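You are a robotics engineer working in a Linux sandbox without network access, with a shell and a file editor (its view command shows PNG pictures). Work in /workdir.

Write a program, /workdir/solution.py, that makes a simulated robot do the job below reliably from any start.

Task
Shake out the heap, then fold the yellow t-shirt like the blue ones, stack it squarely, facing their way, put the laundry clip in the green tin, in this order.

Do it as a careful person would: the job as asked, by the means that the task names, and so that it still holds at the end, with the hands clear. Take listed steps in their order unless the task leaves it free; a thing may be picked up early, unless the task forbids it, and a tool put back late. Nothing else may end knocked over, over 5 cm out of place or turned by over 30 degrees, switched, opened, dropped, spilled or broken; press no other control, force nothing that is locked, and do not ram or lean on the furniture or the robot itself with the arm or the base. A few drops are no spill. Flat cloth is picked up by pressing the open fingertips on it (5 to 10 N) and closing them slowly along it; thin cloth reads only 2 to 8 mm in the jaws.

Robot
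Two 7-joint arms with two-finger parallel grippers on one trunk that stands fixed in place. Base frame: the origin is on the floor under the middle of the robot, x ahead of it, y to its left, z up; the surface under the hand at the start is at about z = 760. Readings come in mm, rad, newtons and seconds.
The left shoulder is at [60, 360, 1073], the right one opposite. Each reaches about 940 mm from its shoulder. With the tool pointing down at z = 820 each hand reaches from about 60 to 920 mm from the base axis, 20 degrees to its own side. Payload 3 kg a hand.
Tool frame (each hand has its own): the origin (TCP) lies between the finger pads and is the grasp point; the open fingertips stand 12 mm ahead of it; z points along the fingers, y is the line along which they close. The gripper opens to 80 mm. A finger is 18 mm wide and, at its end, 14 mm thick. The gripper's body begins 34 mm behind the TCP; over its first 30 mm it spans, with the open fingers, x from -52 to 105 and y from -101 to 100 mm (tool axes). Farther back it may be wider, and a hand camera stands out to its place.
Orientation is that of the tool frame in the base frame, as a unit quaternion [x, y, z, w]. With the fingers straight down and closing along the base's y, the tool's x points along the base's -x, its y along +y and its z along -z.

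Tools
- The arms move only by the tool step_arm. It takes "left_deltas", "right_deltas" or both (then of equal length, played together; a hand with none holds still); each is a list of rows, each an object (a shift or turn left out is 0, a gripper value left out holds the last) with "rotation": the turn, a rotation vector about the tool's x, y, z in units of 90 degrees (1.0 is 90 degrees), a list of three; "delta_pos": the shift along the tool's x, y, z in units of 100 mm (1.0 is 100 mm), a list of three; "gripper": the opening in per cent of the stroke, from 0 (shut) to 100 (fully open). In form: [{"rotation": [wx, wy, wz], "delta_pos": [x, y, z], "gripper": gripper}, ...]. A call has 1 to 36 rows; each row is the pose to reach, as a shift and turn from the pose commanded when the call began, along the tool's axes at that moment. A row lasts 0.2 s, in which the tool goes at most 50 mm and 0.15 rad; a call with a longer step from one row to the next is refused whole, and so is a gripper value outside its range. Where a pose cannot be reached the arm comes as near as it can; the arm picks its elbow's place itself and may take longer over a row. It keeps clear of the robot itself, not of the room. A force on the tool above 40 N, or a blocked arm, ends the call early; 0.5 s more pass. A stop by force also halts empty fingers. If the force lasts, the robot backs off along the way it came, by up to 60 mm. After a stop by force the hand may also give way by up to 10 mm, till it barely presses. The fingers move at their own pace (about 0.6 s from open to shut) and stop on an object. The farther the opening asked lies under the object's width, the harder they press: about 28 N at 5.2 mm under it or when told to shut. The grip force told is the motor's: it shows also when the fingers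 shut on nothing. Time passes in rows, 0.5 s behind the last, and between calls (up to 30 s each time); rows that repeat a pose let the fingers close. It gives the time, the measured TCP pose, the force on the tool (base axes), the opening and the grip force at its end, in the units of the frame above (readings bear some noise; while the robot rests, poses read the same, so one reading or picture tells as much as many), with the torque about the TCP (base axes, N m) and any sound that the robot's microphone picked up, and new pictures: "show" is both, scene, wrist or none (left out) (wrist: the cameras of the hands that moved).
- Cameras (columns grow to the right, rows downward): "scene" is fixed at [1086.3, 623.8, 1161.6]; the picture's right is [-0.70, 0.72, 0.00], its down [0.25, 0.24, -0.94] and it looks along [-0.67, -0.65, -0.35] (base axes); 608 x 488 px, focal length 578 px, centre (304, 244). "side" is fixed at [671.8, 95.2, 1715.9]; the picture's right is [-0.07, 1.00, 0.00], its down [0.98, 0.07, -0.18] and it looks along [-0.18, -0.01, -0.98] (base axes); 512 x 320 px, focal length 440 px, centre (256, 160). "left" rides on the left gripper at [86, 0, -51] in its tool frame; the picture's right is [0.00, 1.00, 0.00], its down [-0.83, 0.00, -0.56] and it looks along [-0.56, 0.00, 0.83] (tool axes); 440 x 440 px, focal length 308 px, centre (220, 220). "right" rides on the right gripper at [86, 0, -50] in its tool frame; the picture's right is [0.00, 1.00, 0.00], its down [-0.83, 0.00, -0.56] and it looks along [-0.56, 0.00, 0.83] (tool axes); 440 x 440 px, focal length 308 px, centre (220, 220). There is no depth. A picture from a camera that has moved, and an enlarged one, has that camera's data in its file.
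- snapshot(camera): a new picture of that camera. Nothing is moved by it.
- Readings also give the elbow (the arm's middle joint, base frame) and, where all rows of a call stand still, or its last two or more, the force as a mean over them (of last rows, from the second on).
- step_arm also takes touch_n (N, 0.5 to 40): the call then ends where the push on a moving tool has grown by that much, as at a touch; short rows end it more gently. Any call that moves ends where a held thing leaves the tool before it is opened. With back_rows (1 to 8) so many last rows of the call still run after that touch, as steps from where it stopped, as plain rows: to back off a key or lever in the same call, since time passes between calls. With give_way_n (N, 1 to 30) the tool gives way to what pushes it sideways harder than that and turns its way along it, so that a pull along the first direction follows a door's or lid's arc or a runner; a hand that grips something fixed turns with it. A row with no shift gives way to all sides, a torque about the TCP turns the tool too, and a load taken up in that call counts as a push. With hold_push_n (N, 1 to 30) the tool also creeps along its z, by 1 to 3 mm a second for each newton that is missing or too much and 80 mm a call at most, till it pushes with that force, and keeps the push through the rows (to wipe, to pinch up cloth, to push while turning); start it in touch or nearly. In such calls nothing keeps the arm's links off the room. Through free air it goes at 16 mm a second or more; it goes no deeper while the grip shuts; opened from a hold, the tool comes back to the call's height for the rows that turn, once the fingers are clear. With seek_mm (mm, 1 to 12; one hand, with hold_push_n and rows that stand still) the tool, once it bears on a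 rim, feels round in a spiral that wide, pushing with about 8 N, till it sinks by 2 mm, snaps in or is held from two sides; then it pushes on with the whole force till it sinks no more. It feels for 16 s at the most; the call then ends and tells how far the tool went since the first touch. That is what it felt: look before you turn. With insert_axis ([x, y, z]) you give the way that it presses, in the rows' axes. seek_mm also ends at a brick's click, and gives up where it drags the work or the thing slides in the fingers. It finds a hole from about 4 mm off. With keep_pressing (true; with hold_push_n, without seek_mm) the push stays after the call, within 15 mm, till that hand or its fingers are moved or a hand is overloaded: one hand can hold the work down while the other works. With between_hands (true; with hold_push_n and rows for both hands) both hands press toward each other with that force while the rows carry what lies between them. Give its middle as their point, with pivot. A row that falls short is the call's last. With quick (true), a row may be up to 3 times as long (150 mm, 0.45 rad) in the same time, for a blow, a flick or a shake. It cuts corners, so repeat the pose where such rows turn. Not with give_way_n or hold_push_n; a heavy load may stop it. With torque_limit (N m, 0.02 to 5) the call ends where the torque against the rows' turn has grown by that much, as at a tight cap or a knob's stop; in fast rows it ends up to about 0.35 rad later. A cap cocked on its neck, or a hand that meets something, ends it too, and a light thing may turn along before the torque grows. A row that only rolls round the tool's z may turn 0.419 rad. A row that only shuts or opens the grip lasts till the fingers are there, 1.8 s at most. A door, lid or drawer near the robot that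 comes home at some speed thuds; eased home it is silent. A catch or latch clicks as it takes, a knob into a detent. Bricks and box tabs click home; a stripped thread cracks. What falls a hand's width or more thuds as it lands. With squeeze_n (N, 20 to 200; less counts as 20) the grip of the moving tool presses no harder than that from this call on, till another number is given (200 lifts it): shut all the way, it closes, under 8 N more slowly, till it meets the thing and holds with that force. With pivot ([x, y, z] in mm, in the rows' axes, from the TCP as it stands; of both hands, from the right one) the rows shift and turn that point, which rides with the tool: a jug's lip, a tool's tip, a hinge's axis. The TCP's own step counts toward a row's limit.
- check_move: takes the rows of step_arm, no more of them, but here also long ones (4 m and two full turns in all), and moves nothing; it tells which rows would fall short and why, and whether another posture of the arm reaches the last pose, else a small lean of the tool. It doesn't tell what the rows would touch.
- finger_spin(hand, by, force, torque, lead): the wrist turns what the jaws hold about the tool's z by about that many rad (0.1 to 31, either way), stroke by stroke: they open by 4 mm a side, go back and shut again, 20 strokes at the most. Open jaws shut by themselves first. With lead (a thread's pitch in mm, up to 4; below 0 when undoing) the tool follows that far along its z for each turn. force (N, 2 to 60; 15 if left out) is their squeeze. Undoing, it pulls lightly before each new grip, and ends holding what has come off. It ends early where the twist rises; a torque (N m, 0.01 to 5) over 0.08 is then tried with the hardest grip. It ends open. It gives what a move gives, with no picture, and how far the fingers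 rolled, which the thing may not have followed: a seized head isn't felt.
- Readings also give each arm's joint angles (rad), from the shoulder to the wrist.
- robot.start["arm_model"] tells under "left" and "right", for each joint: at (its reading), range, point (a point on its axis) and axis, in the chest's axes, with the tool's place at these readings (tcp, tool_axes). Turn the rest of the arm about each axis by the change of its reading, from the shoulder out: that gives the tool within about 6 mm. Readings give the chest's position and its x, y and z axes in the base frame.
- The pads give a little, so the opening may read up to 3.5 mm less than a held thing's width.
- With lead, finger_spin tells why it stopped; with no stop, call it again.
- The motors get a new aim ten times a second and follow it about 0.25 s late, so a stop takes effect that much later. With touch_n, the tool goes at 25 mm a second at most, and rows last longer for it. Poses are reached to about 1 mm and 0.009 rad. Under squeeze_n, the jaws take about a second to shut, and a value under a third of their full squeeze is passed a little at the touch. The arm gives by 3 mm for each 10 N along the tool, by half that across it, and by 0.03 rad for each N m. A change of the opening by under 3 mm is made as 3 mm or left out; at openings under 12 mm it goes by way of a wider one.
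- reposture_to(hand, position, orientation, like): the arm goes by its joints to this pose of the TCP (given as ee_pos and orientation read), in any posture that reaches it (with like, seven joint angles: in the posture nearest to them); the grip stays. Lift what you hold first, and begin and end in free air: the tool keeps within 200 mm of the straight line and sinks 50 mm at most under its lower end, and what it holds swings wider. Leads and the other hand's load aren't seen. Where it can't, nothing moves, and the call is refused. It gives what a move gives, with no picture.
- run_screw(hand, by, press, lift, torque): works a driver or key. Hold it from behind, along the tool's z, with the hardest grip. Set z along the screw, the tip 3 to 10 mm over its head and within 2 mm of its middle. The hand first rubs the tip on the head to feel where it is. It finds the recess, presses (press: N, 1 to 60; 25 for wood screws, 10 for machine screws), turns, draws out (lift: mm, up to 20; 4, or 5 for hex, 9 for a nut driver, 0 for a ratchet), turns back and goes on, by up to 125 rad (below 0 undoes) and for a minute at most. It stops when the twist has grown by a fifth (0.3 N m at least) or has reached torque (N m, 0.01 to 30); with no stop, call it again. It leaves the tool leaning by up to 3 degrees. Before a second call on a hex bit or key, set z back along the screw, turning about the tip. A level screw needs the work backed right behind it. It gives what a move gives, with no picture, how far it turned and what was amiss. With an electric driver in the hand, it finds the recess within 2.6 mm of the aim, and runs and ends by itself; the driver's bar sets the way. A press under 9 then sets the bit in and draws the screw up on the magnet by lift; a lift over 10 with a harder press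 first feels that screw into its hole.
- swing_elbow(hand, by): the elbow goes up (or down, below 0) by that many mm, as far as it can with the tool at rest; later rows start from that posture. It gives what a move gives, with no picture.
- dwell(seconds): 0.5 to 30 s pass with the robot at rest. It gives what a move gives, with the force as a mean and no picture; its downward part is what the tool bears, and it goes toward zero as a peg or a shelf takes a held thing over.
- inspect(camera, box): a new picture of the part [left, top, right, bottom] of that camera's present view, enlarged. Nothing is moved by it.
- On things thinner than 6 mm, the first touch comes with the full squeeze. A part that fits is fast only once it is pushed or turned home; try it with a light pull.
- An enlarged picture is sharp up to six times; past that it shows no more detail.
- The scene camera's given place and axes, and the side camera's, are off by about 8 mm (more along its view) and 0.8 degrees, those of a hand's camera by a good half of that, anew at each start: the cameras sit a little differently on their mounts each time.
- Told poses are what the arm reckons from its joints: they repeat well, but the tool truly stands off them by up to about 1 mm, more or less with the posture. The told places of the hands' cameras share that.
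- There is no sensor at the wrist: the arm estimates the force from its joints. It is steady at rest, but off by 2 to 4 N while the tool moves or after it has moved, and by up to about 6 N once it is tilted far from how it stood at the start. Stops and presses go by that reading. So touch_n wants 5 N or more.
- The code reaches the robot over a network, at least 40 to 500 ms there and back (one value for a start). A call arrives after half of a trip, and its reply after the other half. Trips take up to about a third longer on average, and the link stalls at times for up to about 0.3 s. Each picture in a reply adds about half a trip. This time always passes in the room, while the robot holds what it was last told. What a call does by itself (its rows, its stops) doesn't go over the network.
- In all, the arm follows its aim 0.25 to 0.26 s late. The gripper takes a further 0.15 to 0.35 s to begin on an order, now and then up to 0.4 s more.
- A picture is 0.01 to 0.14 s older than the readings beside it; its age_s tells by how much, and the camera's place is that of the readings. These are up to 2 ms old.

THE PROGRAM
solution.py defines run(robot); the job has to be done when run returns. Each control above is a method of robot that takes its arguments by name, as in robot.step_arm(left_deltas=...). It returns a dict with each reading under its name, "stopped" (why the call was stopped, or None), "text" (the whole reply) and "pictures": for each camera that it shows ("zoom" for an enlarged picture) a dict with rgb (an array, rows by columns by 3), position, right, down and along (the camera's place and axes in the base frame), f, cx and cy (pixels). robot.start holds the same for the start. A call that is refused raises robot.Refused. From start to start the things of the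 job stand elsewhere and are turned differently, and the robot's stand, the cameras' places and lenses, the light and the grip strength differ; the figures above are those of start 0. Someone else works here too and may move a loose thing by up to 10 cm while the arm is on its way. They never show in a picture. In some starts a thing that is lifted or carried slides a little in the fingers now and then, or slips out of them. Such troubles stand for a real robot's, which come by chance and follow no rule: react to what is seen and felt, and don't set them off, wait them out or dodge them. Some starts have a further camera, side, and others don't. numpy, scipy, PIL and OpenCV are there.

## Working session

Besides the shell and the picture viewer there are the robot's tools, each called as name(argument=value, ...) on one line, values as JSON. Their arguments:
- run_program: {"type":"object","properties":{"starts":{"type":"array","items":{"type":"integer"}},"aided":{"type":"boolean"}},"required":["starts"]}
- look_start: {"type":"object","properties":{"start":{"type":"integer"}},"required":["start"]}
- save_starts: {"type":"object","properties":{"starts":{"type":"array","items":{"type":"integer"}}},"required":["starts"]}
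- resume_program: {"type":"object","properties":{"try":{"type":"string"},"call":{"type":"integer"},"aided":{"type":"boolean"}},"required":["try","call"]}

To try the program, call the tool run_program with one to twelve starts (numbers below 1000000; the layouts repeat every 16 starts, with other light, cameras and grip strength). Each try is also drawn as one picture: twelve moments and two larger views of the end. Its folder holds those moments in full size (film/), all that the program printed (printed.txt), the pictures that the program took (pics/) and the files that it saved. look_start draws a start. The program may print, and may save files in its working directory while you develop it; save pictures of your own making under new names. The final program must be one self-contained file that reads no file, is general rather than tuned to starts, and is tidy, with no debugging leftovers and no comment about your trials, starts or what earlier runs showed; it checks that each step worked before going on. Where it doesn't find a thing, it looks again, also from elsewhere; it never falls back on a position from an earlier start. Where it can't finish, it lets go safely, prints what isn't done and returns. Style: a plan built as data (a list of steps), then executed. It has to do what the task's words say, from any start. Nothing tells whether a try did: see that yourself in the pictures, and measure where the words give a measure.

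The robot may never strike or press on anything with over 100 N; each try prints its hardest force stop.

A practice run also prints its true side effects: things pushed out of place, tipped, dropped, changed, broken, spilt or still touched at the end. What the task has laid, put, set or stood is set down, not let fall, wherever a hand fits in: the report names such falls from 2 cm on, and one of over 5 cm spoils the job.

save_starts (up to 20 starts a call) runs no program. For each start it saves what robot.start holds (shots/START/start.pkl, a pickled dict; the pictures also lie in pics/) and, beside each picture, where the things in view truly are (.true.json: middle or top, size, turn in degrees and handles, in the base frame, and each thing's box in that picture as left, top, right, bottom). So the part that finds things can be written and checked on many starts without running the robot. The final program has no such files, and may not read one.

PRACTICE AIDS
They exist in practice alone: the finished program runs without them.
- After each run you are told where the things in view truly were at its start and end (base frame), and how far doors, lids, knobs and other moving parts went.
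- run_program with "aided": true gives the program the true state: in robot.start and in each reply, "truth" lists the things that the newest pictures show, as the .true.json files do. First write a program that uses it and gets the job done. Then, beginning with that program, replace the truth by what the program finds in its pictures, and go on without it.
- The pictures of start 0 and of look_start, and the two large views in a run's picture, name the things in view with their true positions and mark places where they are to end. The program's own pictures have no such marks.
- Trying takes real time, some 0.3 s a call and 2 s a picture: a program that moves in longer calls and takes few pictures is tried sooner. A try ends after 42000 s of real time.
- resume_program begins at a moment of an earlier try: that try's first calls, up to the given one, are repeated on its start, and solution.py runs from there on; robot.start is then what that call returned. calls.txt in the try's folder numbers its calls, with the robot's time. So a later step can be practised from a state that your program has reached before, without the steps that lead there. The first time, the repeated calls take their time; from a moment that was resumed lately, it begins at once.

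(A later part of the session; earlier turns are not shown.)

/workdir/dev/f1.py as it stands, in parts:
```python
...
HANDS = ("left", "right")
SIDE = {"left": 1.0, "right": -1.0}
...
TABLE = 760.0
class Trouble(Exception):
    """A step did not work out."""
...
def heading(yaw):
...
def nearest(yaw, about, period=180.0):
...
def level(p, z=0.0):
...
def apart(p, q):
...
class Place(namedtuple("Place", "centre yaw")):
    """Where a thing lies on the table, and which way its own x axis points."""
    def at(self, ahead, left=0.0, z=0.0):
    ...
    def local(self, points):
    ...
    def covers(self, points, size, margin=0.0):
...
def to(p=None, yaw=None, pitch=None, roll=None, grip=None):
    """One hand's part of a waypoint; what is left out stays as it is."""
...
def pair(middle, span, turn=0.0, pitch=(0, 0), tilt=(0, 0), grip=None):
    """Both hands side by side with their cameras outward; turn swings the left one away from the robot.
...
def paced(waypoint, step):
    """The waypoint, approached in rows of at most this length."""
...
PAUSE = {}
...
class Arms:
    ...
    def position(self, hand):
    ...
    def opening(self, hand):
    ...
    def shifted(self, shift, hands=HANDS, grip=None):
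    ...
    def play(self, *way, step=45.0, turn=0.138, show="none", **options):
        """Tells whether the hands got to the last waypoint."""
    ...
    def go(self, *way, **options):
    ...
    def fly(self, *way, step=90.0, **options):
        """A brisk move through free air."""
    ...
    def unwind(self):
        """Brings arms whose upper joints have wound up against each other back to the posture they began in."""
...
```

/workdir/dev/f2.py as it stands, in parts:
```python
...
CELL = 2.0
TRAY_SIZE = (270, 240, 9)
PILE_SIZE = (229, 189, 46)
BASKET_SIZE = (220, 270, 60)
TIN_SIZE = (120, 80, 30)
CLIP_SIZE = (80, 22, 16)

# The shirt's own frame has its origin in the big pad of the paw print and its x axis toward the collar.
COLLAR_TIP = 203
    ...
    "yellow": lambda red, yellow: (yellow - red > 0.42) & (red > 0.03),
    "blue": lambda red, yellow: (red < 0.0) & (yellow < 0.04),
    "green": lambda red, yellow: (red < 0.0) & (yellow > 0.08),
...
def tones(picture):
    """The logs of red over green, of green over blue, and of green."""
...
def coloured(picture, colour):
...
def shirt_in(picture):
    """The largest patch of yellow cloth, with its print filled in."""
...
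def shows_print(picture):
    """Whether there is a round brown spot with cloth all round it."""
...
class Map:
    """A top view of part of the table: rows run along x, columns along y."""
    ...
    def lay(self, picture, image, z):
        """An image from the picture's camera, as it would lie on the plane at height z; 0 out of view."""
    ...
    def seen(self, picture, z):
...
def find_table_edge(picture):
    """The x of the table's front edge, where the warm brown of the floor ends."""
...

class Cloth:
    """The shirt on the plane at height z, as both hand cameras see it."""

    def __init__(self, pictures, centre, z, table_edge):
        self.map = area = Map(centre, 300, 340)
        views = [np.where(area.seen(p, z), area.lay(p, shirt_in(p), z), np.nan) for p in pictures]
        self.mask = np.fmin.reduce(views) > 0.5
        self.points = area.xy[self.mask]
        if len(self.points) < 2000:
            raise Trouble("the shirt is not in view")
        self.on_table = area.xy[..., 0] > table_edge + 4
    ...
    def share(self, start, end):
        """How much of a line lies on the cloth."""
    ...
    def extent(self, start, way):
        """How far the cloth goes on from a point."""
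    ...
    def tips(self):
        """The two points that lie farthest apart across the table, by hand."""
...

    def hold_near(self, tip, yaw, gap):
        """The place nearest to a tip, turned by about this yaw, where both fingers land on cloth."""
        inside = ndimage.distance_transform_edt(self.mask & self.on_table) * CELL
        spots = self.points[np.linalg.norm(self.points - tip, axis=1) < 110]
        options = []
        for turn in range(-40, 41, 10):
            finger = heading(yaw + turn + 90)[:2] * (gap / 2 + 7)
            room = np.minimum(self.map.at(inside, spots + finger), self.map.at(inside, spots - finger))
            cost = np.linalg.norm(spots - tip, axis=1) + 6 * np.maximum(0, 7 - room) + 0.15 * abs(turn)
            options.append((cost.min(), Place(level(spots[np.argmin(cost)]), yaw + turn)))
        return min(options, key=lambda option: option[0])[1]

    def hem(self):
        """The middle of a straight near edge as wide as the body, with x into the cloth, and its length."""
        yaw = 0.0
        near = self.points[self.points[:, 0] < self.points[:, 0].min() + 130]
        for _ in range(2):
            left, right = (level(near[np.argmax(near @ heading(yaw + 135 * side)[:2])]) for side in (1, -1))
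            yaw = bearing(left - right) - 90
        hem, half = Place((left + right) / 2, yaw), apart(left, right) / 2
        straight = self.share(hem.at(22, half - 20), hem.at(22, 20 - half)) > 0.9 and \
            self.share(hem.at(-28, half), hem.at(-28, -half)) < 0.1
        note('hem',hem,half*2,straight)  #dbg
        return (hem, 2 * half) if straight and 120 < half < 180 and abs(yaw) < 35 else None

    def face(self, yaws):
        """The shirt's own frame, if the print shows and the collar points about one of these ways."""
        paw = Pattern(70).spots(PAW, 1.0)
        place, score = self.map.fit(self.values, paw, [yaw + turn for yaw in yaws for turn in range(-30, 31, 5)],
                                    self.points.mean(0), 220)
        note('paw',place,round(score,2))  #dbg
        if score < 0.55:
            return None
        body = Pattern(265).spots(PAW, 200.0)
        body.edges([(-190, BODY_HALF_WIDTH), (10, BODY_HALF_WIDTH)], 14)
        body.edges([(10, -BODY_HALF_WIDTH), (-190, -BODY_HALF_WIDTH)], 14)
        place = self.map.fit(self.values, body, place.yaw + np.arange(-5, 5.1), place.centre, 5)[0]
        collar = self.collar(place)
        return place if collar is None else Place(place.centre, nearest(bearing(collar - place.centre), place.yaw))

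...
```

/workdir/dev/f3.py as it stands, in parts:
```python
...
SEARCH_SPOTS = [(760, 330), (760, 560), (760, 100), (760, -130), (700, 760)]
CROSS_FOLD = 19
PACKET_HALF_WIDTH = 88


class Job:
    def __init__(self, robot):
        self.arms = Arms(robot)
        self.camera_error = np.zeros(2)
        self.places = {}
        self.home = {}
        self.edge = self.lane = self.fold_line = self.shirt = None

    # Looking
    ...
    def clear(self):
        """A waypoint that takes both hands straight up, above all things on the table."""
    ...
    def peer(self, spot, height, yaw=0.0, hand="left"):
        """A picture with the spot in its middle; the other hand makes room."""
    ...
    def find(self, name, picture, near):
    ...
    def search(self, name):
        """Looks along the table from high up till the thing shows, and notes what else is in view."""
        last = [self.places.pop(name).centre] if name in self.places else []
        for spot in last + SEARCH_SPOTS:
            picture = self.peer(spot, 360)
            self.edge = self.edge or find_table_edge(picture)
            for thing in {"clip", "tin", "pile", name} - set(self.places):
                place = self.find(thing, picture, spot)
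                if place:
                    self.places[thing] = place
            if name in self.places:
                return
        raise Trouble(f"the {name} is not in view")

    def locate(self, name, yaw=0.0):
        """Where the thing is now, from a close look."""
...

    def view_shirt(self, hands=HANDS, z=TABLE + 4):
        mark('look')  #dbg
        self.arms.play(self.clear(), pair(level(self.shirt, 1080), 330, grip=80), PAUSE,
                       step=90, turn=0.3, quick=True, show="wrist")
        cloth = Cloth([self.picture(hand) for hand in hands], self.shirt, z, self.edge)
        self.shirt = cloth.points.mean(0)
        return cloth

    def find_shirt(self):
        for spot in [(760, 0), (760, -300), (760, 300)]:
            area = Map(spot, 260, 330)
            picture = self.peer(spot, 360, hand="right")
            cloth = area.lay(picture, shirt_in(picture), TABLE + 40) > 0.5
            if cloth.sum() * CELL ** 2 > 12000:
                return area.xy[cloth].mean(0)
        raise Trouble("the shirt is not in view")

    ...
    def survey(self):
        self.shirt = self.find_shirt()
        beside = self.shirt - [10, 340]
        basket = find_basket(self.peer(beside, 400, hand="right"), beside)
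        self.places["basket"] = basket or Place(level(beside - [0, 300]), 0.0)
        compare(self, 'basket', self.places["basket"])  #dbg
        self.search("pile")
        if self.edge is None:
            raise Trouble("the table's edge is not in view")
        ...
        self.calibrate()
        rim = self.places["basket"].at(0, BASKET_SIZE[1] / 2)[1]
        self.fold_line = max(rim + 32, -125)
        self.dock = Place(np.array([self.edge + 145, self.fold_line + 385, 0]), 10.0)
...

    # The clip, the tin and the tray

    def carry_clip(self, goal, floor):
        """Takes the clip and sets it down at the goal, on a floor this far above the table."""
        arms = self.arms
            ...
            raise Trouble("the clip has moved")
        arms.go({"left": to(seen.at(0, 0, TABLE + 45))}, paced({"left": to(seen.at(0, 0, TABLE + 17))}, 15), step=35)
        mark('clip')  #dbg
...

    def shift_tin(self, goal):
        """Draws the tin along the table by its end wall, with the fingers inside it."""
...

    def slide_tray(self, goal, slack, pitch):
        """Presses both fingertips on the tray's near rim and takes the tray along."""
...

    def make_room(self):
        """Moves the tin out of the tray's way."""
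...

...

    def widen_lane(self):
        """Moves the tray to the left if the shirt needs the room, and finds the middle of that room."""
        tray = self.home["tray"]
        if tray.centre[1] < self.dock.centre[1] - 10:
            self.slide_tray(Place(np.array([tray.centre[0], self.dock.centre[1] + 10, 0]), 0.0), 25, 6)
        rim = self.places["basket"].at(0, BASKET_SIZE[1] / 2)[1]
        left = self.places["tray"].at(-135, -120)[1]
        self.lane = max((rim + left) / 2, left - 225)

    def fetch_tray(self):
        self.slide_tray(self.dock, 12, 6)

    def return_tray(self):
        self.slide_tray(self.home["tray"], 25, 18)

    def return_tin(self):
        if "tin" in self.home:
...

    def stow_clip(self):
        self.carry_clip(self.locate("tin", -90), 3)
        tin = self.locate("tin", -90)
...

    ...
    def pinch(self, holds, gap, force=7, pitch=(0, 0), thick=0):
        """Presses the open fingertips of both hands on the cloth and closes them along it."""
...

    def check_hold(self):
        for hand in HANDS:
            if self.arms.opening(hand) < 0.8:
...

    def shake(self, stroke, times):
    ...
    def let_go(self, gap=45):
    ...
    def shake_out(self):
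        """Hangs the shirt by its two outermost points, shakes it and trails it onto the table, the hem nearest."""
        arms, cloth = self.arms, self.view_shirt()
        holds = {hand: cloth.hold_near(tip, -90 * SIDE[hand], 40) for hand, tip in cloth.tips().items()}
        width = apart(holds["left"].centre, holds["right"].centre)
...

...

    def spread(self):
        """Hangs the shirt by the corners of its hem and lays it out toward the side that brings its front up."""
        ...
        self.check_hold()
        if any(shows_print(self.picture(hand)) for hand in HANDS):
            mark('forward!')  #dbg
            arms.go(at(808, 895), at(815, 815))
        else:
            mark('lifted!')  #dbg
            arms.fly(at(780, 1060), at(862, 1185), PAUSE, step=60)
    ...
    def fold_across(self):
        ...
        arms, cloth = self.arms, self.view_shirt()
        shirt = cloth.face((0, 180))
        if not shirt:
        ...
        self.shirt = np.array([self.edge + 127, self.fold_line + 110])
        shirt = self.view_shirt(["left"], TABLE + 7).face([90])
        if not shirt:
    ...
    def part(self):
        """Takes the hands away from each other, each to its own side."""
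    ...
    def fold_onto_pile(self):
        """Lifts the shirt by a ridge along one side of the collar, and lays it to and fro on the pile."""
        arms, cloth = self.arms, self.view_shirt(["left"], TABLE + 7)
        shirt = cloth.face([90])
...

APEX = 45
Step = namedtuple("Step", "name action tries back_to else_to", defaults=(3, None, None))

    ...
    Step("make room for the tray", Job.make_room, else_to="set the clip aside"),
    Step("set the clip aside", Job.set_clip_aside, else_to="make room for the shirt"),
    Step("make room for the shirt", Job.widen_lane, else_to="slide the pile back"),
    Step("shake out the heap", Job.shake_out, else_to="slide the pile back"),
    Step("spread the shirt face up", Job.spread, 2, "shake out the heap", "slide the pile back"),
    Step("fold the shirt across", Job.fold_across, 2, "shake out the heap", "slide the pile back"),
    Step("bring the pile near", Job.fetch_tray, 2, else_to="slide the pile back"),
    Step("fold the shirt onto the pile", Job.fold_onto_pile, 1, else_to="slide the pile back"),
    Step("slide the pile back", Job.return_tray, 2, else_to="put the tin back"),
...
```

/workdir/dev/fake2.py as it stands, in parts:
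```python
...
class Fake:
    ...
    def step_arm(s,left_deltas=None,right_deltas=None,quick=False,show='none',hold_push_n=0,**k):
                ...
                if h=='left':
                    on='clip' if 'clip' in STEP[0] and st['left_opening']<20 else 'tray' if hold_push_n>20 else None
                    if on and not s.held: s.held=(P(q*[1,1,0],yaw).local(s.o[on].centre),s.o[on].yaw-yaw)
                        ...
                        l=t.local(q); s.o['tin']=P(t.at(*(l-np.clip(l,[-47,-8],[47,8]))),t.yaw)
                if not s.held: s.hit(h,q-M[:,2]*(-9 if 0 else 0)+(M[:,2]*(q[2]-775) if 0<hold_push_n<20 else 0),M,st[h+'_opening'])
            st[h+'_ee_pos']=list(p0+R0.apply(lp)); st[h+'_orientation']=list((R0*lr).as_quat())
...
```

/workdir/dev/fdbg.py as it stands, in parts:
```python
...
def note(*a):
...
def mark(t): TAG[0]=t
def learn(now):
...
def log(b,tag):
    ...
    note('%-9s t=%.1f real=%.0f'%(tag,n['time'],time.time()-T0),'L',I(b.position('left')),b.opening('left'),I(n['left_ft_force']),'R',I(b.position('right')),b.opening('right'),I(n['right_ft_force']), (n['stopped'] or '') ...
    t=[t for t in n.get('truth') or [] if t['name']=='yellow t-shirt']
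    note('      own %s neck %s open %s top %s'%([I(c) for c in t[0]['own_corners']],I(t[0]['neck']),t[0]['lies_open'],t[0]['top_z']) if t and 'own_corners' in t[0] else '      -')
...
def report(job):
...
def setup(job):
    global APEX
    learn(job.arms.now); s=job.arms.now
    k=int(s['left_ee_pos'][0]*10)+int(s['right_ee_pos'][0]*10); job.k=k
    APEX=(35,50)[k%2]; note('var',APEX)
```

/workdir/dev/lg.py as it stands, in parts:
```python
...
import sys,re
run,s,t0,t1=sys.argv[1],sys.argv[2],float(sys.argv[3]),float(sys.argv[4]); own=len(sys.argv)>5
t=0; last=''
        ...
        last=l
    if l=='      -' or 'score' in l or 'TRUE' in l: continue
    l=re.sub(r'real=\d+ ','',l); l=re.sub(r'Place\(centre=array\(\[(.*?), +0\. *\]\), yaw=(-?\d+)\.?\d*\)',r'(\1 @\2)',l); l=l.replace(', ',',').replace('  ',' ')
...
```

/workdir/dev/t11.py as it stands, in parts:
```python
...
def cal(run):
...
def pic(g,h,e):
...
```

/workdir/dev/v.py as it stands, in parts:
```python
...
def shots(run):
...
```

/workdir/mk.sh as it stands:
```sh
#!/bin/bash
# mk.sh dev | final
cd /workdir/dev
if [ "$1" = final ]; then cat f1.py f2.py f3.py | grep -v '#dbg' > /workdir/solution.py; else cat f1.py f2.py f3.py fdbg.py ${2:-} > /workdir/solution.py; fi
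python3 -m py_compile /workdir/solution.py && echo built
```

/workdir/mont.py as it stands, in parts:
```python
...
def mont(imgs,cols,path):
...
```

```bash
cd /workdir/dev; python3 lg.py 017 4 28 100 | cut -c1-150; python3 v.py 017 look top 6 1.8 4
cat > t13.py <<'E'
from t11 import *
import t11
for run in sorted(glob.glob('/workdir/runs/017_start*')):
    e=cal(run); edge=float(re.search(r'edge ([\d.]+)',open(run+'/log.txt').read()).group(1))
    for d,g in v.shots(run):
        if d['tag']=='trail' and d['L'][1]-d['R'][1]<280:
            y=(d['L'][1]+d['R'][1])/2
            c=Cloth([pic(g,h,e) for h in HANDS],(700,y),764,edge)
            print(run[-7:],[round(c.share((edge+k,y-120),(edge+k,y+120)),2) for k in (20,35,50,65)])
E
python3 t13.py
```

```text
.carry_clip t=29.7 L [639,696,778] 17.1 [0,0,2] R [560,-197,1100] 79.9 [0,0,0]
.carry_clip t=31.7 L [639,696,869] 30.1 [1,1,-1] R [560,-197,1100] 79.9 [0,0,0]
STEP make room for the shirt
STEP shake out the heap
look   t=34.1 L [696,308,1080] 79.9 [1,2,0] R [696,-22,1080] 79.9 [3,0,-1]
pinch {'left': (682.7,219.5 @-110),'right': (754.7, 65.5 @110)} {'left': 10,'right': 10}
over   t=36.9 L [682,219,784] 40.0 [1,2,1] R [755,65,784] 40.0 [0,0,1]
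pinched  t=43.0 L [683,218,779] 3.2 [3,1,7] R [756,68,779] 4.7 [-1,-3,6]
hang FAIL t=46.2 L [520,302,1166] 0.0 [0,0,-1] R [521,-83,1165] 4.5 [2,1,0] stopped in row 9 (left hand): the held thing left the tool; the commanded 
   ! stopped in row 9 (left hand): the held thing left the tool; the commanded pose is now the measured one
TROUBLE stopped in row 9 (left hand): the held thing left the tool; the commanded pose is now the measured one
.recover t=47.2 L [520,302,1166] 0.0 [0,1,-1] R [521,-83,1165] 4.5 [2,0,-1]
.recover t=51.3 L [740,404,832] 0.0 [1,1,1] R [740,75,832] 4.5 [3,-2,0]
.recover t=53.9 L [740,404,910] 44.8 [0,1,1] R [740,74,910] 44.5 [0,0,1]
STEP shake out the heap
look   t=55.8 L [691,274,1080] 79.9 [0,0,0] R [691,-56,1080] 79.6 [1,-1,0]
pinch {'left': (586. ,117.3 @-80),'right': (814. , 77.3 @90)} {'left': 10,'right': 10}
over   t=58.4 L [587,116,785] 40.0 [2,1,1] R [816,78,790] 39.2 [0,-1,4]
pinched  t=61.1 L [586,116,780] 4.5 [2,2,6] R [816,80,782] 0.0 [0,-2,8]
TROUBLE the right hand holds no cloth
.recover t=64.5 L [588,116,908] 44.5 [0,0,0] R [815,79,906] 45.4 [0,0,-1]
STEP shake out the heap
look   t=67.2 L [688,279,1077] 79.9 [0,2,0] R [681,-51,1074] 79.9 [2,3,0]
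pinch {'left': (591.1,123.7 @-60),'right': (777.1, 73.7 @100)} {'left': 10,'right': 10}
over   t=69.7 L [592,123,783] 40.0 [0,2,1] R [779,74,788] 39.8 [0,-1,8]
pinched  t=72.5 L [592,122,778] 6.1 [1,2,7] R [778,74,780] 2.2 [0,0,7]
hang   t=75.5 L [522,294,1166] 5.9 [0,-30,-1] R [518,-72,1166] 2.2 [3,30,-2]
shaken  t=77.6 L [520,292,1169] 5.8 [0,-29,0] R [515,-72,1169] 2.2 [2,30,-1]
trail   t=80.5 L [786,289,898] 5.8 [-1,-22,0] R [784,-69,898] 2.2 [2,25,1]
.shake_out t=83.4 L [782,235,906] 44.8 [0,1,0] R [785,-30,907] 44.6 [1,-2,-2]
STEP spread the shirt face up
look   t=85.4 L [671,276,1076] 79.7 [0,1,0] R [670,-56,1080] 79.7 [1,1,-1]
hem (654. , 64.3 @5) 291.3485884640597 True
pinch {'left': (673.6,194.4 @-84),'right': (698.1,-59.7 @95)} {'left': 0,'right': -7}
over   t=87.6 L [674,195,777] 36.4 [1,1,0] R [699,-59,781] 36.2 [3,0,1]
pinched  t=90.0 L [674,195,775] 3.4 [0,1,6] R [700,-60,776] 3.2 [2,1,7]
hang   t=93.0 L [502,235,1208] 3.4 [-2,1,1] R [499,-16,1206] 3.2 [0,0,-3]
shaken  t=95.5 L [503,235,1210] 3.4 [0,0,-1] R [499,-16,1207] 3.2 [4,2,0]
trail   t=98.6 L [765,234,917] 3.4 [-1,1,-1] R [764,-16,916] 3.2 [0,0,0]
7
_start0 [np.float64(1.0), np.float64(1.0), np.float64(1.0), np.float64(1.0)]
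_start1 [np.float64(1.0), np.float64(1.0), np.float64(1.0), np.float64(0.72)]
start10 [np.float64(1.0), np.float64(1.0), np.float64(0.92), np.float64(0.72)]
start11 [np.float64(1.0), np.float64(1.0), np.float64(0.92), np.float64(0.7)]Traceback (most recent call last):
  File "/workdir/dev/t13.py", line 8, in <module>
    c=Cloth([pic(g,h,e) for h in HANDS],(700,y),764,edge)
  File "<string>", line 430, in __init__
t11.Trouble: the shirt is not in view
```

```bash
cd /workdir/dev; cp ../pics/a.png ../pics/b.png; cat > t13.py <<'E'
from t11 import *
import t11
ims=[]
for run in sorted(glob.glob('/workdir/runs/017_start*')):
    e=cal(run); edge=float(re.search(r'edge ([\d.]+)',open(run+'/log.txt').read()).group(1))
    for d,g in v.shots(run):
        if d['tag']=='trail' and d['L'][1]-d['R'][1]<280:
            y=(d['L'][1]+d['R'][1])/2; P=[pic(g,h,e) for h in HANDS]; out=[]
            for p in P:
                a=Map((700,y),300,340); m=a.lay(p,shirt_in(p),764)>.5
                out.append([float(round(a.at(m,np.linspace((edge+k,y-100),(edge+k,y+100),40)).mean(),2)) for k in (20,35,50)])
                r,yy,gg=tones(p); out.append(np.percentile((yy-r)[shirt_in(p)],[10,50,90]).round(2).tolist())
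                if run[-2:] in('12','t8'): im=p['rgb'].copy(); im[shirt_in(p)^ndimage.binary_erosion(shirt_in(p),iterations=2)]=(0,255,255); ims.append(im)
            print(run[-7:],out)
mont(ims,4,'/workdir/pics/a.png')
E
python3 t13.py
```

```text
_start0 [[0.8, 0.98, 1.0], [0.45, 0.52, 0.67], [0.75, 0.92, 1.0], [0.43, 0.56, 0.68]]
_start1 [[0.52, 0.72, 0.9], [0.45, 0.54, 0.67], [0.6, 0.8, 0.98], [0.45, 0.52, 0.62]]
start10 [[0.78, 0.95, 0.95], [0.44, 0.52, 0.63], [0.68, 0.85, 1.0], [0.46, 0.54, 0.66]]
start11 [[0.7, 0.88, 0.95], [0.42, 0.51, 0.63], [0.78, 0.95, 1.0], [0.43, 0.53, 0.69]]
start12 [[0.25, 0.48, 0.65], [0.43, 0.56, 0.7], [0.0, 0.0, 0.0], [0.45, 0.52, 0.67]]
start15 [[0.57, 0.75, 0.92], [0.43, 0.49, 0.6], [0.65, 0.82, 1.0], [0.44, 0.49, 0.58]]
_start2 [[0.5, 0.35, 0.25], [0.43, 0.51, 0.67], [0.0, 0.0, 0.15], [0.46, 0.58, 0.71]]
_start3 [[0.45, 0.6, 0.52], [0.43, 0.49, 0.63], [0.62, 0.6, 0.5], [0.44, 0.5, 0.63]]
_start4 [[0.6, 0.7, 1.0], [0.23, 0.48, 0.61], [0.6, 0.8, 0.5], [0.42, 0.48, 0.62]]
_start5 [[0.68, 0.88, 0.8], [0.44, 0.49, 0.57], [0.65, 0.88, 1.0], [0.46, 0.53, 0.68]]
_start8 [[0.0, 0.0, 0.0], [0.51, 0.67, 0.76], [0.0, 0.3, 0.45], [0.49, 0.67, 0.77]]
_start9 [[0.48, 0.68, 0.57], [0.43, 0.48, 0.58], [0.42, 0.5, 0.62], [0.43, 0.49, 0.65]]
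```

View /workdir/pics/a.png

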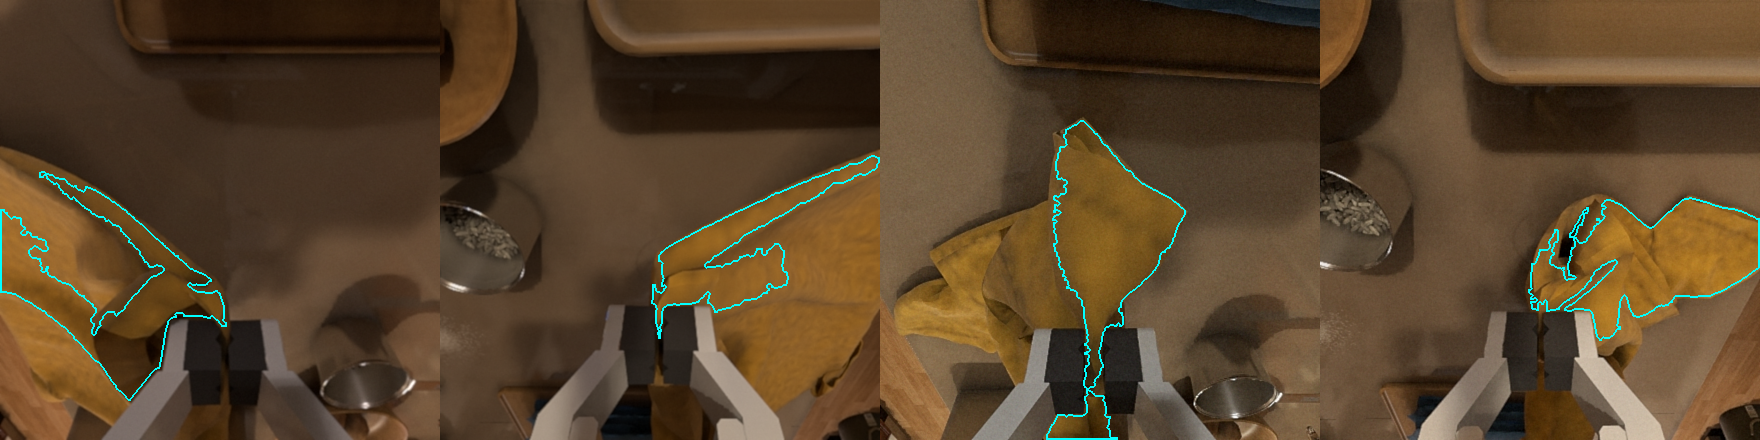

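View /workdir/pics/b.png

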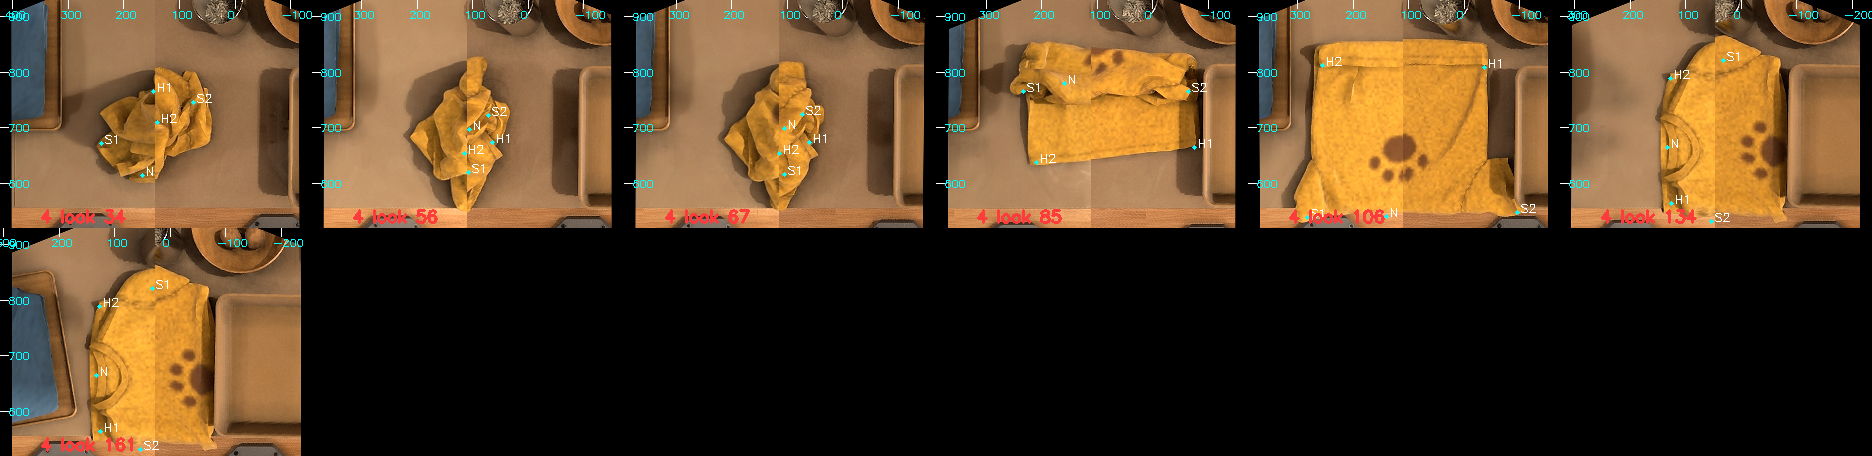

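```bash
cd /workdir/dev; cat > t13.py <<'E'
from t11 import *
import t11
for run in sorted(glob.glob('/workdir/runs/01[567]_start*')):
  try:
    e=cal(run); edge=553
    for d,g in v.shots(run):
        if d['tag']=='trail' and d['L'][1]-d['R'][1]<280 and 'left' in g and d['L'][0]>700:
            y=(d['L'][1]+d['R'][1])/2; P=[pic(g,h,e) for h in HANDS]; out=[]
            a=Map((700,y),300,340)
            for th in (.27,.32):
                m=np.max([a.lay(p,tones(p)[1]-tones(p)[0]>th,764) for p in P],0)>.5
                out.append([float(round(a.at(m,np.linspace((edge+k,y-110),(edge+k,y+110),40)).mean(),2)) for k in (10,25,40)])
            print(run[-11:],out,[shows_print(p) for p in P])
  except Exception as x: print(run,x)
E
python3 t13.py
```

```text
/015_start0 [[0.0, 0.0, 0.0], [0.0, 0.0, 0.0]] [False, False]
015_start10 [[0.0, 0.0, 0.0], [0.0, 0.0, 0.0]] [False, False]
015_start11 [[0.0, 0.0, 0.0], [0.0, 0.0, 0.0]] [True, True]
015_start12 [[0.0, 0.0, 0.0], [0.0, 0.0, 0.0]] [False, False]
015_start15 [[0.0, 0.0, 0.0], [0.0, 0.0, 0.0]] [False, False]
/015_start3 [[0.0, 0.0, 0.0], [0.0, 0.0, 0.0]] [True, True]
/015_start4 [[0.0, 0.0, 0.0], [0.0, 0.0, 0.0]] [True, True]
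/015_start8 [[0.0, 0.0, 0.0], [0.0, 0.0, 0.0]] [True, True]
/015_start9 [[0.0, 0.0, 0.0], [0.0, 0.0, 0.0]] [True, True]
/017_start0 [[1.0, 1.0, 1.0], [1.0, 1.0, 1.0]] [False, False]
/017_start1 [[1.0, 1.0, 1.0], [1.0, 1.0, 1.0]] [False, False]
017_start10 [[1.0, 1.0, 1.0], [1.0, 1.0, 1.0]] [False, False]
017_start11 [[1.0, 1.0, 1.0], [1.0, 1.0, 1.0]] [True, True]
017_start12 [[1.0, 1.0, 1.0], [1.0, 1.0, 1.0]] [False, False]
017_start15 [[1.0, 1.0, 1.0], [1.0, 1.0, 1.0]] [False, False]
/017_start2 [[0.72, 0.92, 0.92], [0.72, 0.88, 0.82]] [True, True]
/017_start3 [[0.92, 1.0, 1.0], [0.92, 0.95, 1.0]] [True, True]
/017_start4 [[1.0, 0.9, 1.0], [1.0, 0.88, 0.98]] [True, True]
/017_start5 [[1.0, 1.0, 1.0], [1.0, 1.0, 1.0]] [False, False]
/017_start8 [[0.2, 0.38, 0.42], [0.2, 0.38, 0.42]] [False, False]
/017_start9 [[0.95, 1.0, 0.98], [0.9, 0.98, 0.95]] [True, True]
```

```bash
cd /workdir/dev; cp f3.py f3_017.py; python3 - <<'E'
def sub(f,a,b):
    s=open(f).read(); assert s.count(a)==1,(f,a,s.count(a)); open(f,'w').write(s.replace(a,b))
def between(f,a,b,new):
    s=open(f).read(); i=s.index(a); j=s.index(b,i); open(f,'w').write(s[:i]+new+s[j:])
sub('f2.py','''    "blue": lambda''','''    "pale yellow": lambda red, yellow: yellow - red > 0.3,
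    "blue": lambda''')
sub('f2.py','''class Cloth:
    """The shirt on the plane at height z, as both hand cameras see it."""
''','''def hangs_across(pictures, start, end):
    """Whether sloping cloth, which looks paler than flat cloth, covers a line on the table."""
    area = Map(start, 20, apart(start, end) + 20)
    cloth = np.max([area.lay(p, coloured(p, "pale yellow"), TABLE + 4) for p in pictures], axis=0) > 0.5
    return area.at(cloth, np.linspace(start, end, 40)).mean() > 0.75


class Cloth:
    """The shirt on the plane at height z, where all the pictures agree on it."""
''')
between('f2.py','    def hold_near(','    def hem(','''    def hold_near(self, tip, yaw, gap, margin):
        """The place nearest to a tip, turned by about this yaw, where both fingers land well on the cloth."""
        inside = ndimage.distance_transform_edt(self.mask & self.on_table) * CELL
        spots = self.map.xy[(inside > 0) & (self.map.xy[..., 0] < FARTHEST_PINCH)]
        if not len(spots):
            raise Trouble("the shirt is out of reach")
        options = []
        for turn in range(-40, 41, 10):
            finger = heading(yaw + turn + 90)[:2] * (gap / 2 + 7)
            room = np.minimum(self.map.at(inside, spots + finger), self.map.at(inside, spots - finger))
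            cost = np.linalg.norm(spots - tip, axis=1) + 6 * np.maximum(0, margin - room) + 0.15 * abs(turn)
            cost[~(self.map.at(self.on_table, spots + finger) & self.map.at(self.on_table, spots - finger))] = np.inf
            options.append((cost.min(), Place(level(spots[np.argmin(cost)]), yaw + turn)))
        return min(options, key=lambda option: option[0])[1]

''')
sub('f2.py','CLIP_SIZE = (80, 22, 16)\n','CLIP_SIZE = (80, 22, 16)\nFARTHEST_PINCH = 815\n')
sub('f2.py','def face(self, yaws):','def face(self, yaws, least):')
sub('f2.py','if score < 0.55:','if score < least:')

f='f3.py'
sub(f,'CROSS_FOLD = 19','CROSS_FOLD = 25')
sub(f,'''        self.edge = self.lane = self.fold_line = self.shirt = None
''','''        self.edge = self.dock = self.fold_line = self.shirt = None
        self.shakes = 0

    @property
    def rim(self):
        """The y of the basket's left rim."""
        return self.places["basket"].at(0, BASKET_SIZE[1] / 2)[1]

    @property
    def lane(self):
        """The y of the middle of the free table between the basket and the tray."""
        left = self.places["tray"].at(-TRAY_SIZE[0] / 2, -TRAY_SIZE[1] / 2)[1]
        return max((self.rim + left) / 2, left - 225)
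''')
between(f,'        last = [self.places.pop','        raise Trouble(f"the {name} is not in view")','''        last = [self.places[name].centre] if name in self.places else []
        for spot in last + SEARCH_SPOTS:
            picture = self.peer(spot, 360)
            self.edge = self.edge or find_table_edge(picture)
            wanted = {"clip", "tin", "pile"} - set(self.places) | {name}
            found = {thing: self.find(thing, picture, spot) for thing in wanted}
            self.places.update({thing: place for thing, place in found.items() if place})
            if found[name]:
                return
''')
between(f,'    def view_shirt(','    def find_shirt','''    def view_shirt(self, hands=("left",), z=TABLE + 4):
        mark('look')  #dbg
        self.arms.play(self.clear(), pair(level(self.shirt, 1080), 330, grip=80), PAUSE,
                       step=90, turn=0.3, quick=True, show="wrist")
        cloth = Cloth([self.picture(hand) for hand in hands], self.shirt, z, self.edge)
        self.shirt = cloth.points.mean(0)
        self.arms.unwind()
        return cloth

''')
between(f,'        rim = self.places["basket"].at(0, BASKET_SIZE[1] / 2)[1]\n        self.fold_line','    # The clip, the tin','''        self.fold_line = max(self.rim + 32, -125)
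        self.dock = Place(np.array([self.edge + 145, self.fold_line + 385, 0]), 10.0)
        note('edge', self.edge, 'rim', self.rim, 'fold', self.fold_line, 'shirt', self.shirt)  #dbg

''')
between(f,'        arms.go({"left": to(seen.at(0, 0, TABLE + 45))}','    def shift_tin','''        arms.go({"left": to(seen.at(0, 0, TABLE + 36))}, step=40)
        arms.go({"left": to(seen.at(0, 0, TABLE + 17))}, step=10, touch_n=10)
        mark('clip')  #dbg
        arms.go({"left": to(grip=0)})
        if not 10 < arms.opening("left") < 28:
            raise Trouble("the clip is not in the fingers")
        arms.go({"left": to(seen.at(0, 0, TABLE + 62))}, {"left": to(goal.at(0, 0, TABLE + 62), nearest(goal.yaw, -45))})
        arms.play({"left": to(goal.at(0, 0, TABLE + 18 + floor))}, step=10, touch_n=10)
        if arms.opening("left") < 10:
            raise Trouble("the clip has slipped out")
        arms.go({"left": to(grip=30)}, {"left": to(goal.at(0, 0, TABLE + 110))})
        self.places["clip"] = goal

''')
between(f,'    def slide_tray(','    def make_room','''    def slide_tray(self, goal, slack):
        """Sets both fingertips just inside the tray's near rim and takes the tray along."""
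        arms = self.arms

        def at(place, ahead, z, left=0.0):
            return {"left": to(place.at(ahead, left, z), place.yaw, 20, 0, 80)}

        for _ in range(5):
            tray = self.locate("tray")
            if apart(tray.centre, goal.centre) < slack and abs(tray.yaw - goal.yaw) < 0.6 * slack:
                return
            arms.fly(at(tray, -180, TABLE + 130), paced(at(tray, -156, TABLE + 66), 40))
            mark('over rim!')  #dbg
            arms.go(at(tray, -143, TABLE + 33), at(tray, -127, TABLE + 27), step=18)
            arms.go({"left": to()}, PAUSE, PAUSE, hold_push_n=PRESS)
            (ahead, left), z = tray.local(arms.position("left")), arms.position("left")[2]
            near, far = sorted((tray, goal), key=lambda place: place.centre[0])
            corner = Place(np.array([far.centre[0], near.centre[1], 0]), far.yaw)
            way = [corner, goal] if apart(tray.centre, goal.centre) > 60 else [goal]
            mark('slid!')  #dbg
            arms.go(*[at(place, ahead, z, left) for place in way], step=18, hold_push_n=PRESS)
            arms.go(at(goal, ahead - 6, z + 18), at(goal, ahead - 35, z + 85))
            self.places["tray"] = goal
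        raise Trouble("the tray does not go where it should")

''')
between(f,'    def widen_lane','    def return_tin','''    def widen_lane(self):
        """Has the tray stand at the back, and farther to the left than at first if the shirt needs the room."""
        home = self.home["tray"]
        aside = Place(np.array([home.centre[0], self.dock.centre[1] + 10, 0]), 0.0)
        goal = aside if home.centre[1] < aside.centre[1] - 20 else home
        if apart(self.places["tray"].centre, goal.centre) > 10:
            self.slide_tray(goal, 25)

    def fetch_tray(self):
        self.slide_tray(self.dock, 14)

    def return_tray(self):
        self.slide_tray(self.home["tray"], 30)

''')
sub(f,'self.carry_clip(self.locate("tin", -90), 3)','self.carry_clip(self.locate("tin", -90), 5)')
between(f,'        arms, cloth = self.arms, self.view_shirt()\n        holds =','    def spread','''        arms, cloth = self.arms, self.view_shirt(HANDS)
        margin = 7 + 4 * (self.shakes % 3)
        self.shakes += 1
        holds = {hand: cloth.hold_near(tip, -90 * SIDE[hand], 40, margin) for hand, tip in cloth.tips().items()}
        span = min(apart(holds["left"].centre, holds["right"].centre), 340)

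        def at(x, z, span):
            return pair([x, self.lane, z], span)

        self.pinch(holds, 40, pitch=(10, 10), thick=3)
        mark('hang')  #dbg
        arms.fly(arms.shifted(130 * Z), at(660, 1050, span), at(520, 1170, span), step=70)
        mark('widened')  #dbg
        taut = not arms.play(at(520, 1170, 378), step=15, touch_n=7)
        self.check_hold()
        span = apart(arms.position("left"), arms.position("right")) - 14 * taut
        arms.go(at(520, 1170, span))
        self.shake((40, 0, -70), 3)
        mark('trail!')  #dbg
        arms.go(paced(at(self.edge - 58, 960, span), 80), at(680, 880, span), at(self.edge + 212, 900, span),
                step=55, quick=True)
        span = min(span, 250)
        arms.go(at(self.edge + 252, 822, span), self.let_go(), at(self.edge + 245, 910, span))
        self.shirt = np.array([670, self.lane])

''')
sub(f,'''        if any(shows_print(self.picture(hand)) for hand in HANDS):
            mark('forward!')  #dbg
            arms.go(at(808, 895), at(815, 815))
        else:
''','''        pictures = [self.picture(hand) for hand in HANDS]
        if any(map(shows_print, pictures)):
            mark('forward!')  #dbg
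            arms.go(at(808, 895), at(815, 815))
        elif not hangs_across(pictures, (self.edge + 25, self.lane - 110), (self.edge + 25, self.lane + 110)):
            raise Trouble("the shirt does not hang by its hem")
        else:
''')
sub(f,'cloth.face((0, 180))','cloth.face((0, 180), 0.75)')
sub(f,'self.view_shirt(["left"], TABLE + 7).face([90])','self.view_shirt(z=TABLE + 7).face([90], 0.45)')
between(f,'        arms, cloth = self.arms, self.view_shirt(["left"], TABLE + 7)','APEX = 45','''        arms, cloth = self.arms, self.view_shirt(z=TABLE + 7)
        shirt = cloth.face([90], 0.45)
        if not shirt:
            raise Trouble("the shirt's front does not show")
        fold = 60 - cloth.extent(shirt.at(60, -PACKET_HALF_WIDTH), -heading(shirt.yaw))
        note('half', shirt, fold)  #dbg
        along = {"left": 150, "right": min(fold + 24, 8)}
        self.pinch({hand: Place(shirt.at(along[hand], -PACKET_HALF_WIDTH), shirt.yaw - 90 - 90 * SIDE[hand])
                    for hand in HANDS}, 60, 10, pitch=(15, 8), thick=6)
        span = along["left"] - along["right"]
        ahead = (sum(along.values()) - COLLAR_TIP - fold) / 2 - 15
        pile = self.places["tray"]
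        start = level(shirt.at(80), 1165)

        def over(left, height, tilt=(12, -42), skew=0):
            return pair(pile.at(ahead, left, PILE_TOP + height), span, 90 - pile.yaw - skew, (10, 24), tilt)

        def turning(k):
            return pair(start + k * (pile.at(ahead, -50, 1165) - start), span, (90 - pile.yaw) * k,
                        (15 - 5 * k, 15 + 9 * k), np.array([12, -42]) * min(1, 1.5 * k))

        mark('hang')  #dbg
        arms.go(arms.shifted(40 * Z), turning(0))
        self.shake((0, 0, -40), 1)
        mark('turned!')  #dbg
        arms.go(*[turning(k) for k in (0.25, 0.5, 0.75, 1)], PAUSE, step=35)
        self.check_hold()
        mark('apex!')  #dbg
        arms.go(over(APEX - 98, 320), over(APEX - 23, 235), over(APEX, 190), step=30)
        mark('laid!')  #dbg
        arms.go(over(-48, 60, (5, -35), SKEW), paced(over(-66, 28, (0, -30), SKEW), 15), step=30)
        mark('released!')  #dbg
        arms.go(self.let_go(30), paced(over(-82, 50, (0, -30), SKEW), 14), over(-100, 130, (0, -30), SKEW))
        self.part()
        self.shirt = pile.centre[:2]
        self.check_stack()

    def check_stack(self):
        pile = self.places["tray"]
        cloth = self.view_shirt(HANDS, PILE_TOP + 14)
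        low, high = np.percentile(pile.local(cloth.points), [0.5, 99.5], axis=0)
        note('stack', low, high, len(cloth.points) * CELL ** 2)  #dbg
        report(self)  #dbg

    def clear_pile(self):
        """Takes a shirt that lies badly on the pile off it again."""
        pile = self.places["tray"]
        if not pile.covers(self.shirt, TRAY_SIZE):
            return
        cloth = self.view_shirt(HANDS, PILE_TOP + 14)
        hold = cloth.hold_near(pile.at(60, -60)[:2], 90, 60, 20)
        self.arms.fly({"left": to(pile.at(0, 330, 1080)), "right": to(hold.at(0, 0, PILE_TOP + 90), hold.yaw, 10, 0, 60)})
        self.arms.go(*[{"right": to(grip=grip)} for grip in (60, 60, 0)], hold_push_n=7)
        self.check_hold(["right"])
        self.lay_down(["right"])

    def lay_down(self, holding):
        """Lowers the shirt into a heap on the free table."""
        arms = self.arms
        arms.play({hand: to(level(aim, max(aim[2], 1200))) for hand, aim in arms.aim.items()})
        middle, span = (self.lane, 170) if len(holding) == 2 else (self.lane - 165 * SIDE[holding[0]], 330)
        low = pair([750, middle, TABLE + 70], span)
        arms.play(pair([685, middle, 1200], span), {hand: low[hand] for hand in holding})
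        arms.play(self.let_go(), self.clear())
        self.shirt = np.array([690, self.lane])

    def recover(self):
        """Lays down what the hands hold, opens them a little and takes them up."""
        arms = self.arms
        holding = [hand for hand in HANDS if 0.8 < arms.opening(hand) < 14 and arms.aim[hand][2] > TABLE + 60]
        if holding:
            self.lay_down(holding)
        arms.play({hand: to(grip=max(30, arms.opening(hand))) for hand in HANDS}, self.clear())


''')
sub(f,'''    def check_hold(self):
        for hand in HANDS:''','''    def check_hold(self, hands=HANDS):
        for hand in hands:''')
sub(f,'APEX = 45\n','APEX, SKEW, PRESS = 70, 3, 14\n')
sub(f,'PACKET_HALF_WIDTH = 88\n','PACKET_HALF_WIDTH = 88\nPILE_TOP = TABLE + PILE_SIZE[2]\n')
sub(f,'''    Step("make room for the shirt"''','''    Step("clear the pile", Job.clear_pile, else_to="slide the pile back"),
    Step("make room for the shirt"''')
sub(f,'Job.set_clip_aside, else_to="make room for the shirt"','Job.set_clip_aside, else_to="clear the pile"')
sub(f,'Step("shake out the heap", Job.shake_out, else_to','Step("shake out the heap", Job.shake_out, 5, else_to')
sub(f,'Job.spread, 2, "shake','Job.spread, 5, "shake')
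sub(f,'Job.fold_across, 2, "shake','Job.fold_across, 3, "shake')
sub(f,'Job.fold_onto_pile, 1, else_to="slide the pile back"','Job.fold_onto_pile, 2, "clear the pile", "slide the pile back"')
sub('fdbg.py',"""    t=[t for t in n.get('truth')""","""    note('      j',[round(x,1) for x in n['left_joint angles']],[round(x,1) for x in n['right_joint angles']])
    t=[t for t in n.get('truth')""")
between('fdbg.py','    global APEX','    learn(job','    global APEX,SKEW,PRESS\n')
sub('fdbg.py',"    APEX=(35,50)[k%2]; note('var',APEX)","    APEX=(55,78)[k%2]; SKEW=(0,5)[k//2%2]; note('var',APEX,SKEW)")
sub('lg.py',"    if l=='      -'","    if l.startswith('      j') and 'j' not in sys.argv[5:]: continue\n    if l=='      -'")
sub('lg.py',"own=len(sys.argv)>5","own='own' in sys.argv")
E
cat t3.py | head -30
cat > x1.py <<'E'

def setup(job):
    global PRESS
    learn(job.arms.now); s=job.arms.now
    k=int(s['left_ee_pos'][0]*10)+int(s['right_ee_pos'][0]*10); job.k=k
    PRESS=(10,15)[k%2]; note('var',PRESS)
def air(self):
    arms=self.arms; span=262; sense=-1 if self.k//2%3==0 else 1
    self.view_shirt(); x=self.edge+102
    def at(y, z, share=1.0, lean=1.0):
        pitch, tilt = (0, share * (20 - 5 * lean)), np.array([20, -30]) * min(1, 1.5 * share) * lean
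        return pair([x, y, max(z,905)], span, 90 * sense * share, pitch[::sense], tilt[::sense])
    arms.fly(at(self.lane,905,0),at(self.lane, 1060, 0), step=55)
    start = self.fold_line + 240
    mark('turned')
    arms.play(*[at(self.lane + (start - self.lane) * k, 1060 - 55 * k, k) for k in (0.25, 0.5, 0.75, 1)], step=40)
    arms.play(at(self.fold_line + 135, 900, lean=0.8), at(self.fold_line + 50, 825, lean=0.25),at(self.fold_line + 8, 796, lean=0.0), step=40)
    arms.play(arms.shifted(30*Z)); self.part(); self.view_shirt()
    self.dock.centre[1]=max(self.dock.centre[1],self.shirt[1]+290)
def air2(self):
    arms=self.arms; self.view_shirt(); pile=self.places['tray']; span=150; ahead=-28
    def over(left, height, tilt=(12, -42), skew=0):
        return pair(pile.at(ahead, left, PILE_TOP + height), span, 90 - pile.yaw - skew, (10, 24), tilt)
    start=np.array([655,self.fold_line+100,1165])
    def turning(k):
        return pair(start + k * (pile.at(ahead, -50, 1165) - start), span, (90 - pile.yaw) * k,(15 - 5 * k, 15 + 9 * k), np.array([12, -42]) * min(1, 1.5 * k))
    arms.play(pair([743,self.fold_line+100,905],span,0,(15,8),grip=30),turning(0))
    mark('turned'); arms.play(*[turning(k) for k in (0.25, 0.5, 0.75, 1)], PAUSE, step=35)
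    mark('apex!'); arms.play(over(-20, 320), over(55, 235), over(78, 190), step=30)
    note('want',{h:w[0][:3] for h,w in over(78,190).items()})
    mark('laid!'); arms.play(over(-48, 60, (5, -35), 5), paced(over(-66, 28, (0, -30), 5), 15), step=30)
    arms.play(over(-100, 130, (0, -30), 5)); self.part(); self.view_shirt()
PLAN=[s._replace(action=air,tries=1) if s.name=='fold the shirt across' else s._replace(action=air2,tries=1) if s.name=='fold the shirt onto the pile' else s for s in PLAN if s.name not in('shake out the heap','spread the shirt face up')]
E
cd ..; ./mk.sh dev; cd dev; sed -i "s/hold_push_n>20 else None/hold_push_n>11 else None/; s/0<hold_push_n<20/0<hold_push_n<11/" fake2.py; python3 fake2.py 0 1 4 8; grep -i trouble /tmp/fk/log.txt | sort | uniq -c
```

```text
from u import *
import re,ast
def parse(run):
    L=open(run+'/log.txt').read().split('\n'); out=[]
    for i,l in enumerate(L):
        m=re.match(r'(\S.*?)\s+t=([\d.]+)',l)
        if m:
            d={'tag':m.group(1),'t':float(m.group(2))}
            d['L']=ast.literal_eval(re.search(r'L (\[.*?\])',l).group(1)); d['R']=ast.literal_eval(re.search(r'R (\[.*?\])',l).group(1))
            if 'own' in L[i+1]:
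                d['own']=ast.literal_eval(re.search(r'own (\[\[.*?\]\])',L[i+1]).group(1)); d['neck']=ast.literal_eval(re.search(r'neck (\[.*?\])',L[i+1]).group(1))
            out.append(d)
    return out
if __name__=='__main__':
  for name,tag,idx in (('a','line',0),('b','look',1)):
    ims=[]
    for s in (0,1,2,3,5,8,9,10,12):
        run=f'/workdir/runs/005_start{s}'; P=parse(run)
        d=[p for p in P if p['tag']==tag][idx]
        best=None
        for f in glob.glob(run+'/pics/*t.json'):
            p=json.load(open(f)); h='L' if 'left' in f else 'R'
            if d[h][2]<1000: continue
            e=np.linalg.norm(np.array(p['position'])-d[h]-np.array([0,86 if h=='L' else -86,51]))
            if best is None or e<best[0]: best=(e,f)
        p=load(best[1][:-5]); im=np.clip(p['rgb']*1.3,0,255).astype(np.uint8)
        for n,c in zip(('H1','H2','S1','S2','N'),d['own']+[d['neck']]):
            u,v=proj(p,c).astype(int); cv2.circle(im,(u,v),3,(0,255,255),-1); cv2.putText(im,n,(u+3,v),0,.45,(255,255,255))
        cv2.putText(im,str(s),(5,20),0,.7,(255,0,0),2); ims.append(im[:380])
    mont(ims,5,f'/workdir/pics/{name}.png')
built
  HIT make room for the shirt left finger pile [752. 148. 787.] by 27
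Not done: spread the shirt face up, fold the shirt across, bring the pile near, fold the shirt onto the pile (the shirt does not hang by its hem)
  HIT slide the pile back left finger pile [752. 270. 787.] by 27
0 calls 145 time 270
  HIT shake out the heap left cam pile [696. 175. 784.] by 3
Not done: spread the shirt face up, fold the shirt across, bring the pile near, fold the shirt onto the pile (the shirt does not hang by its hem)
1 calls 122 time 227
Not done: spread the shirt face up, fold the shirt across, bring the pile near, fold the shirt onto the pile (the shirt does not hang by its hem)
4 calls 128 time 239
Not done: spread the shirt face up, fold the shirt across, bring the pile near, fold the shirt onto the pile (the shirt does not hang by its hem)
8 calls 126 time 238
     20 TROUBLE the shirt does not hang by its hem
```

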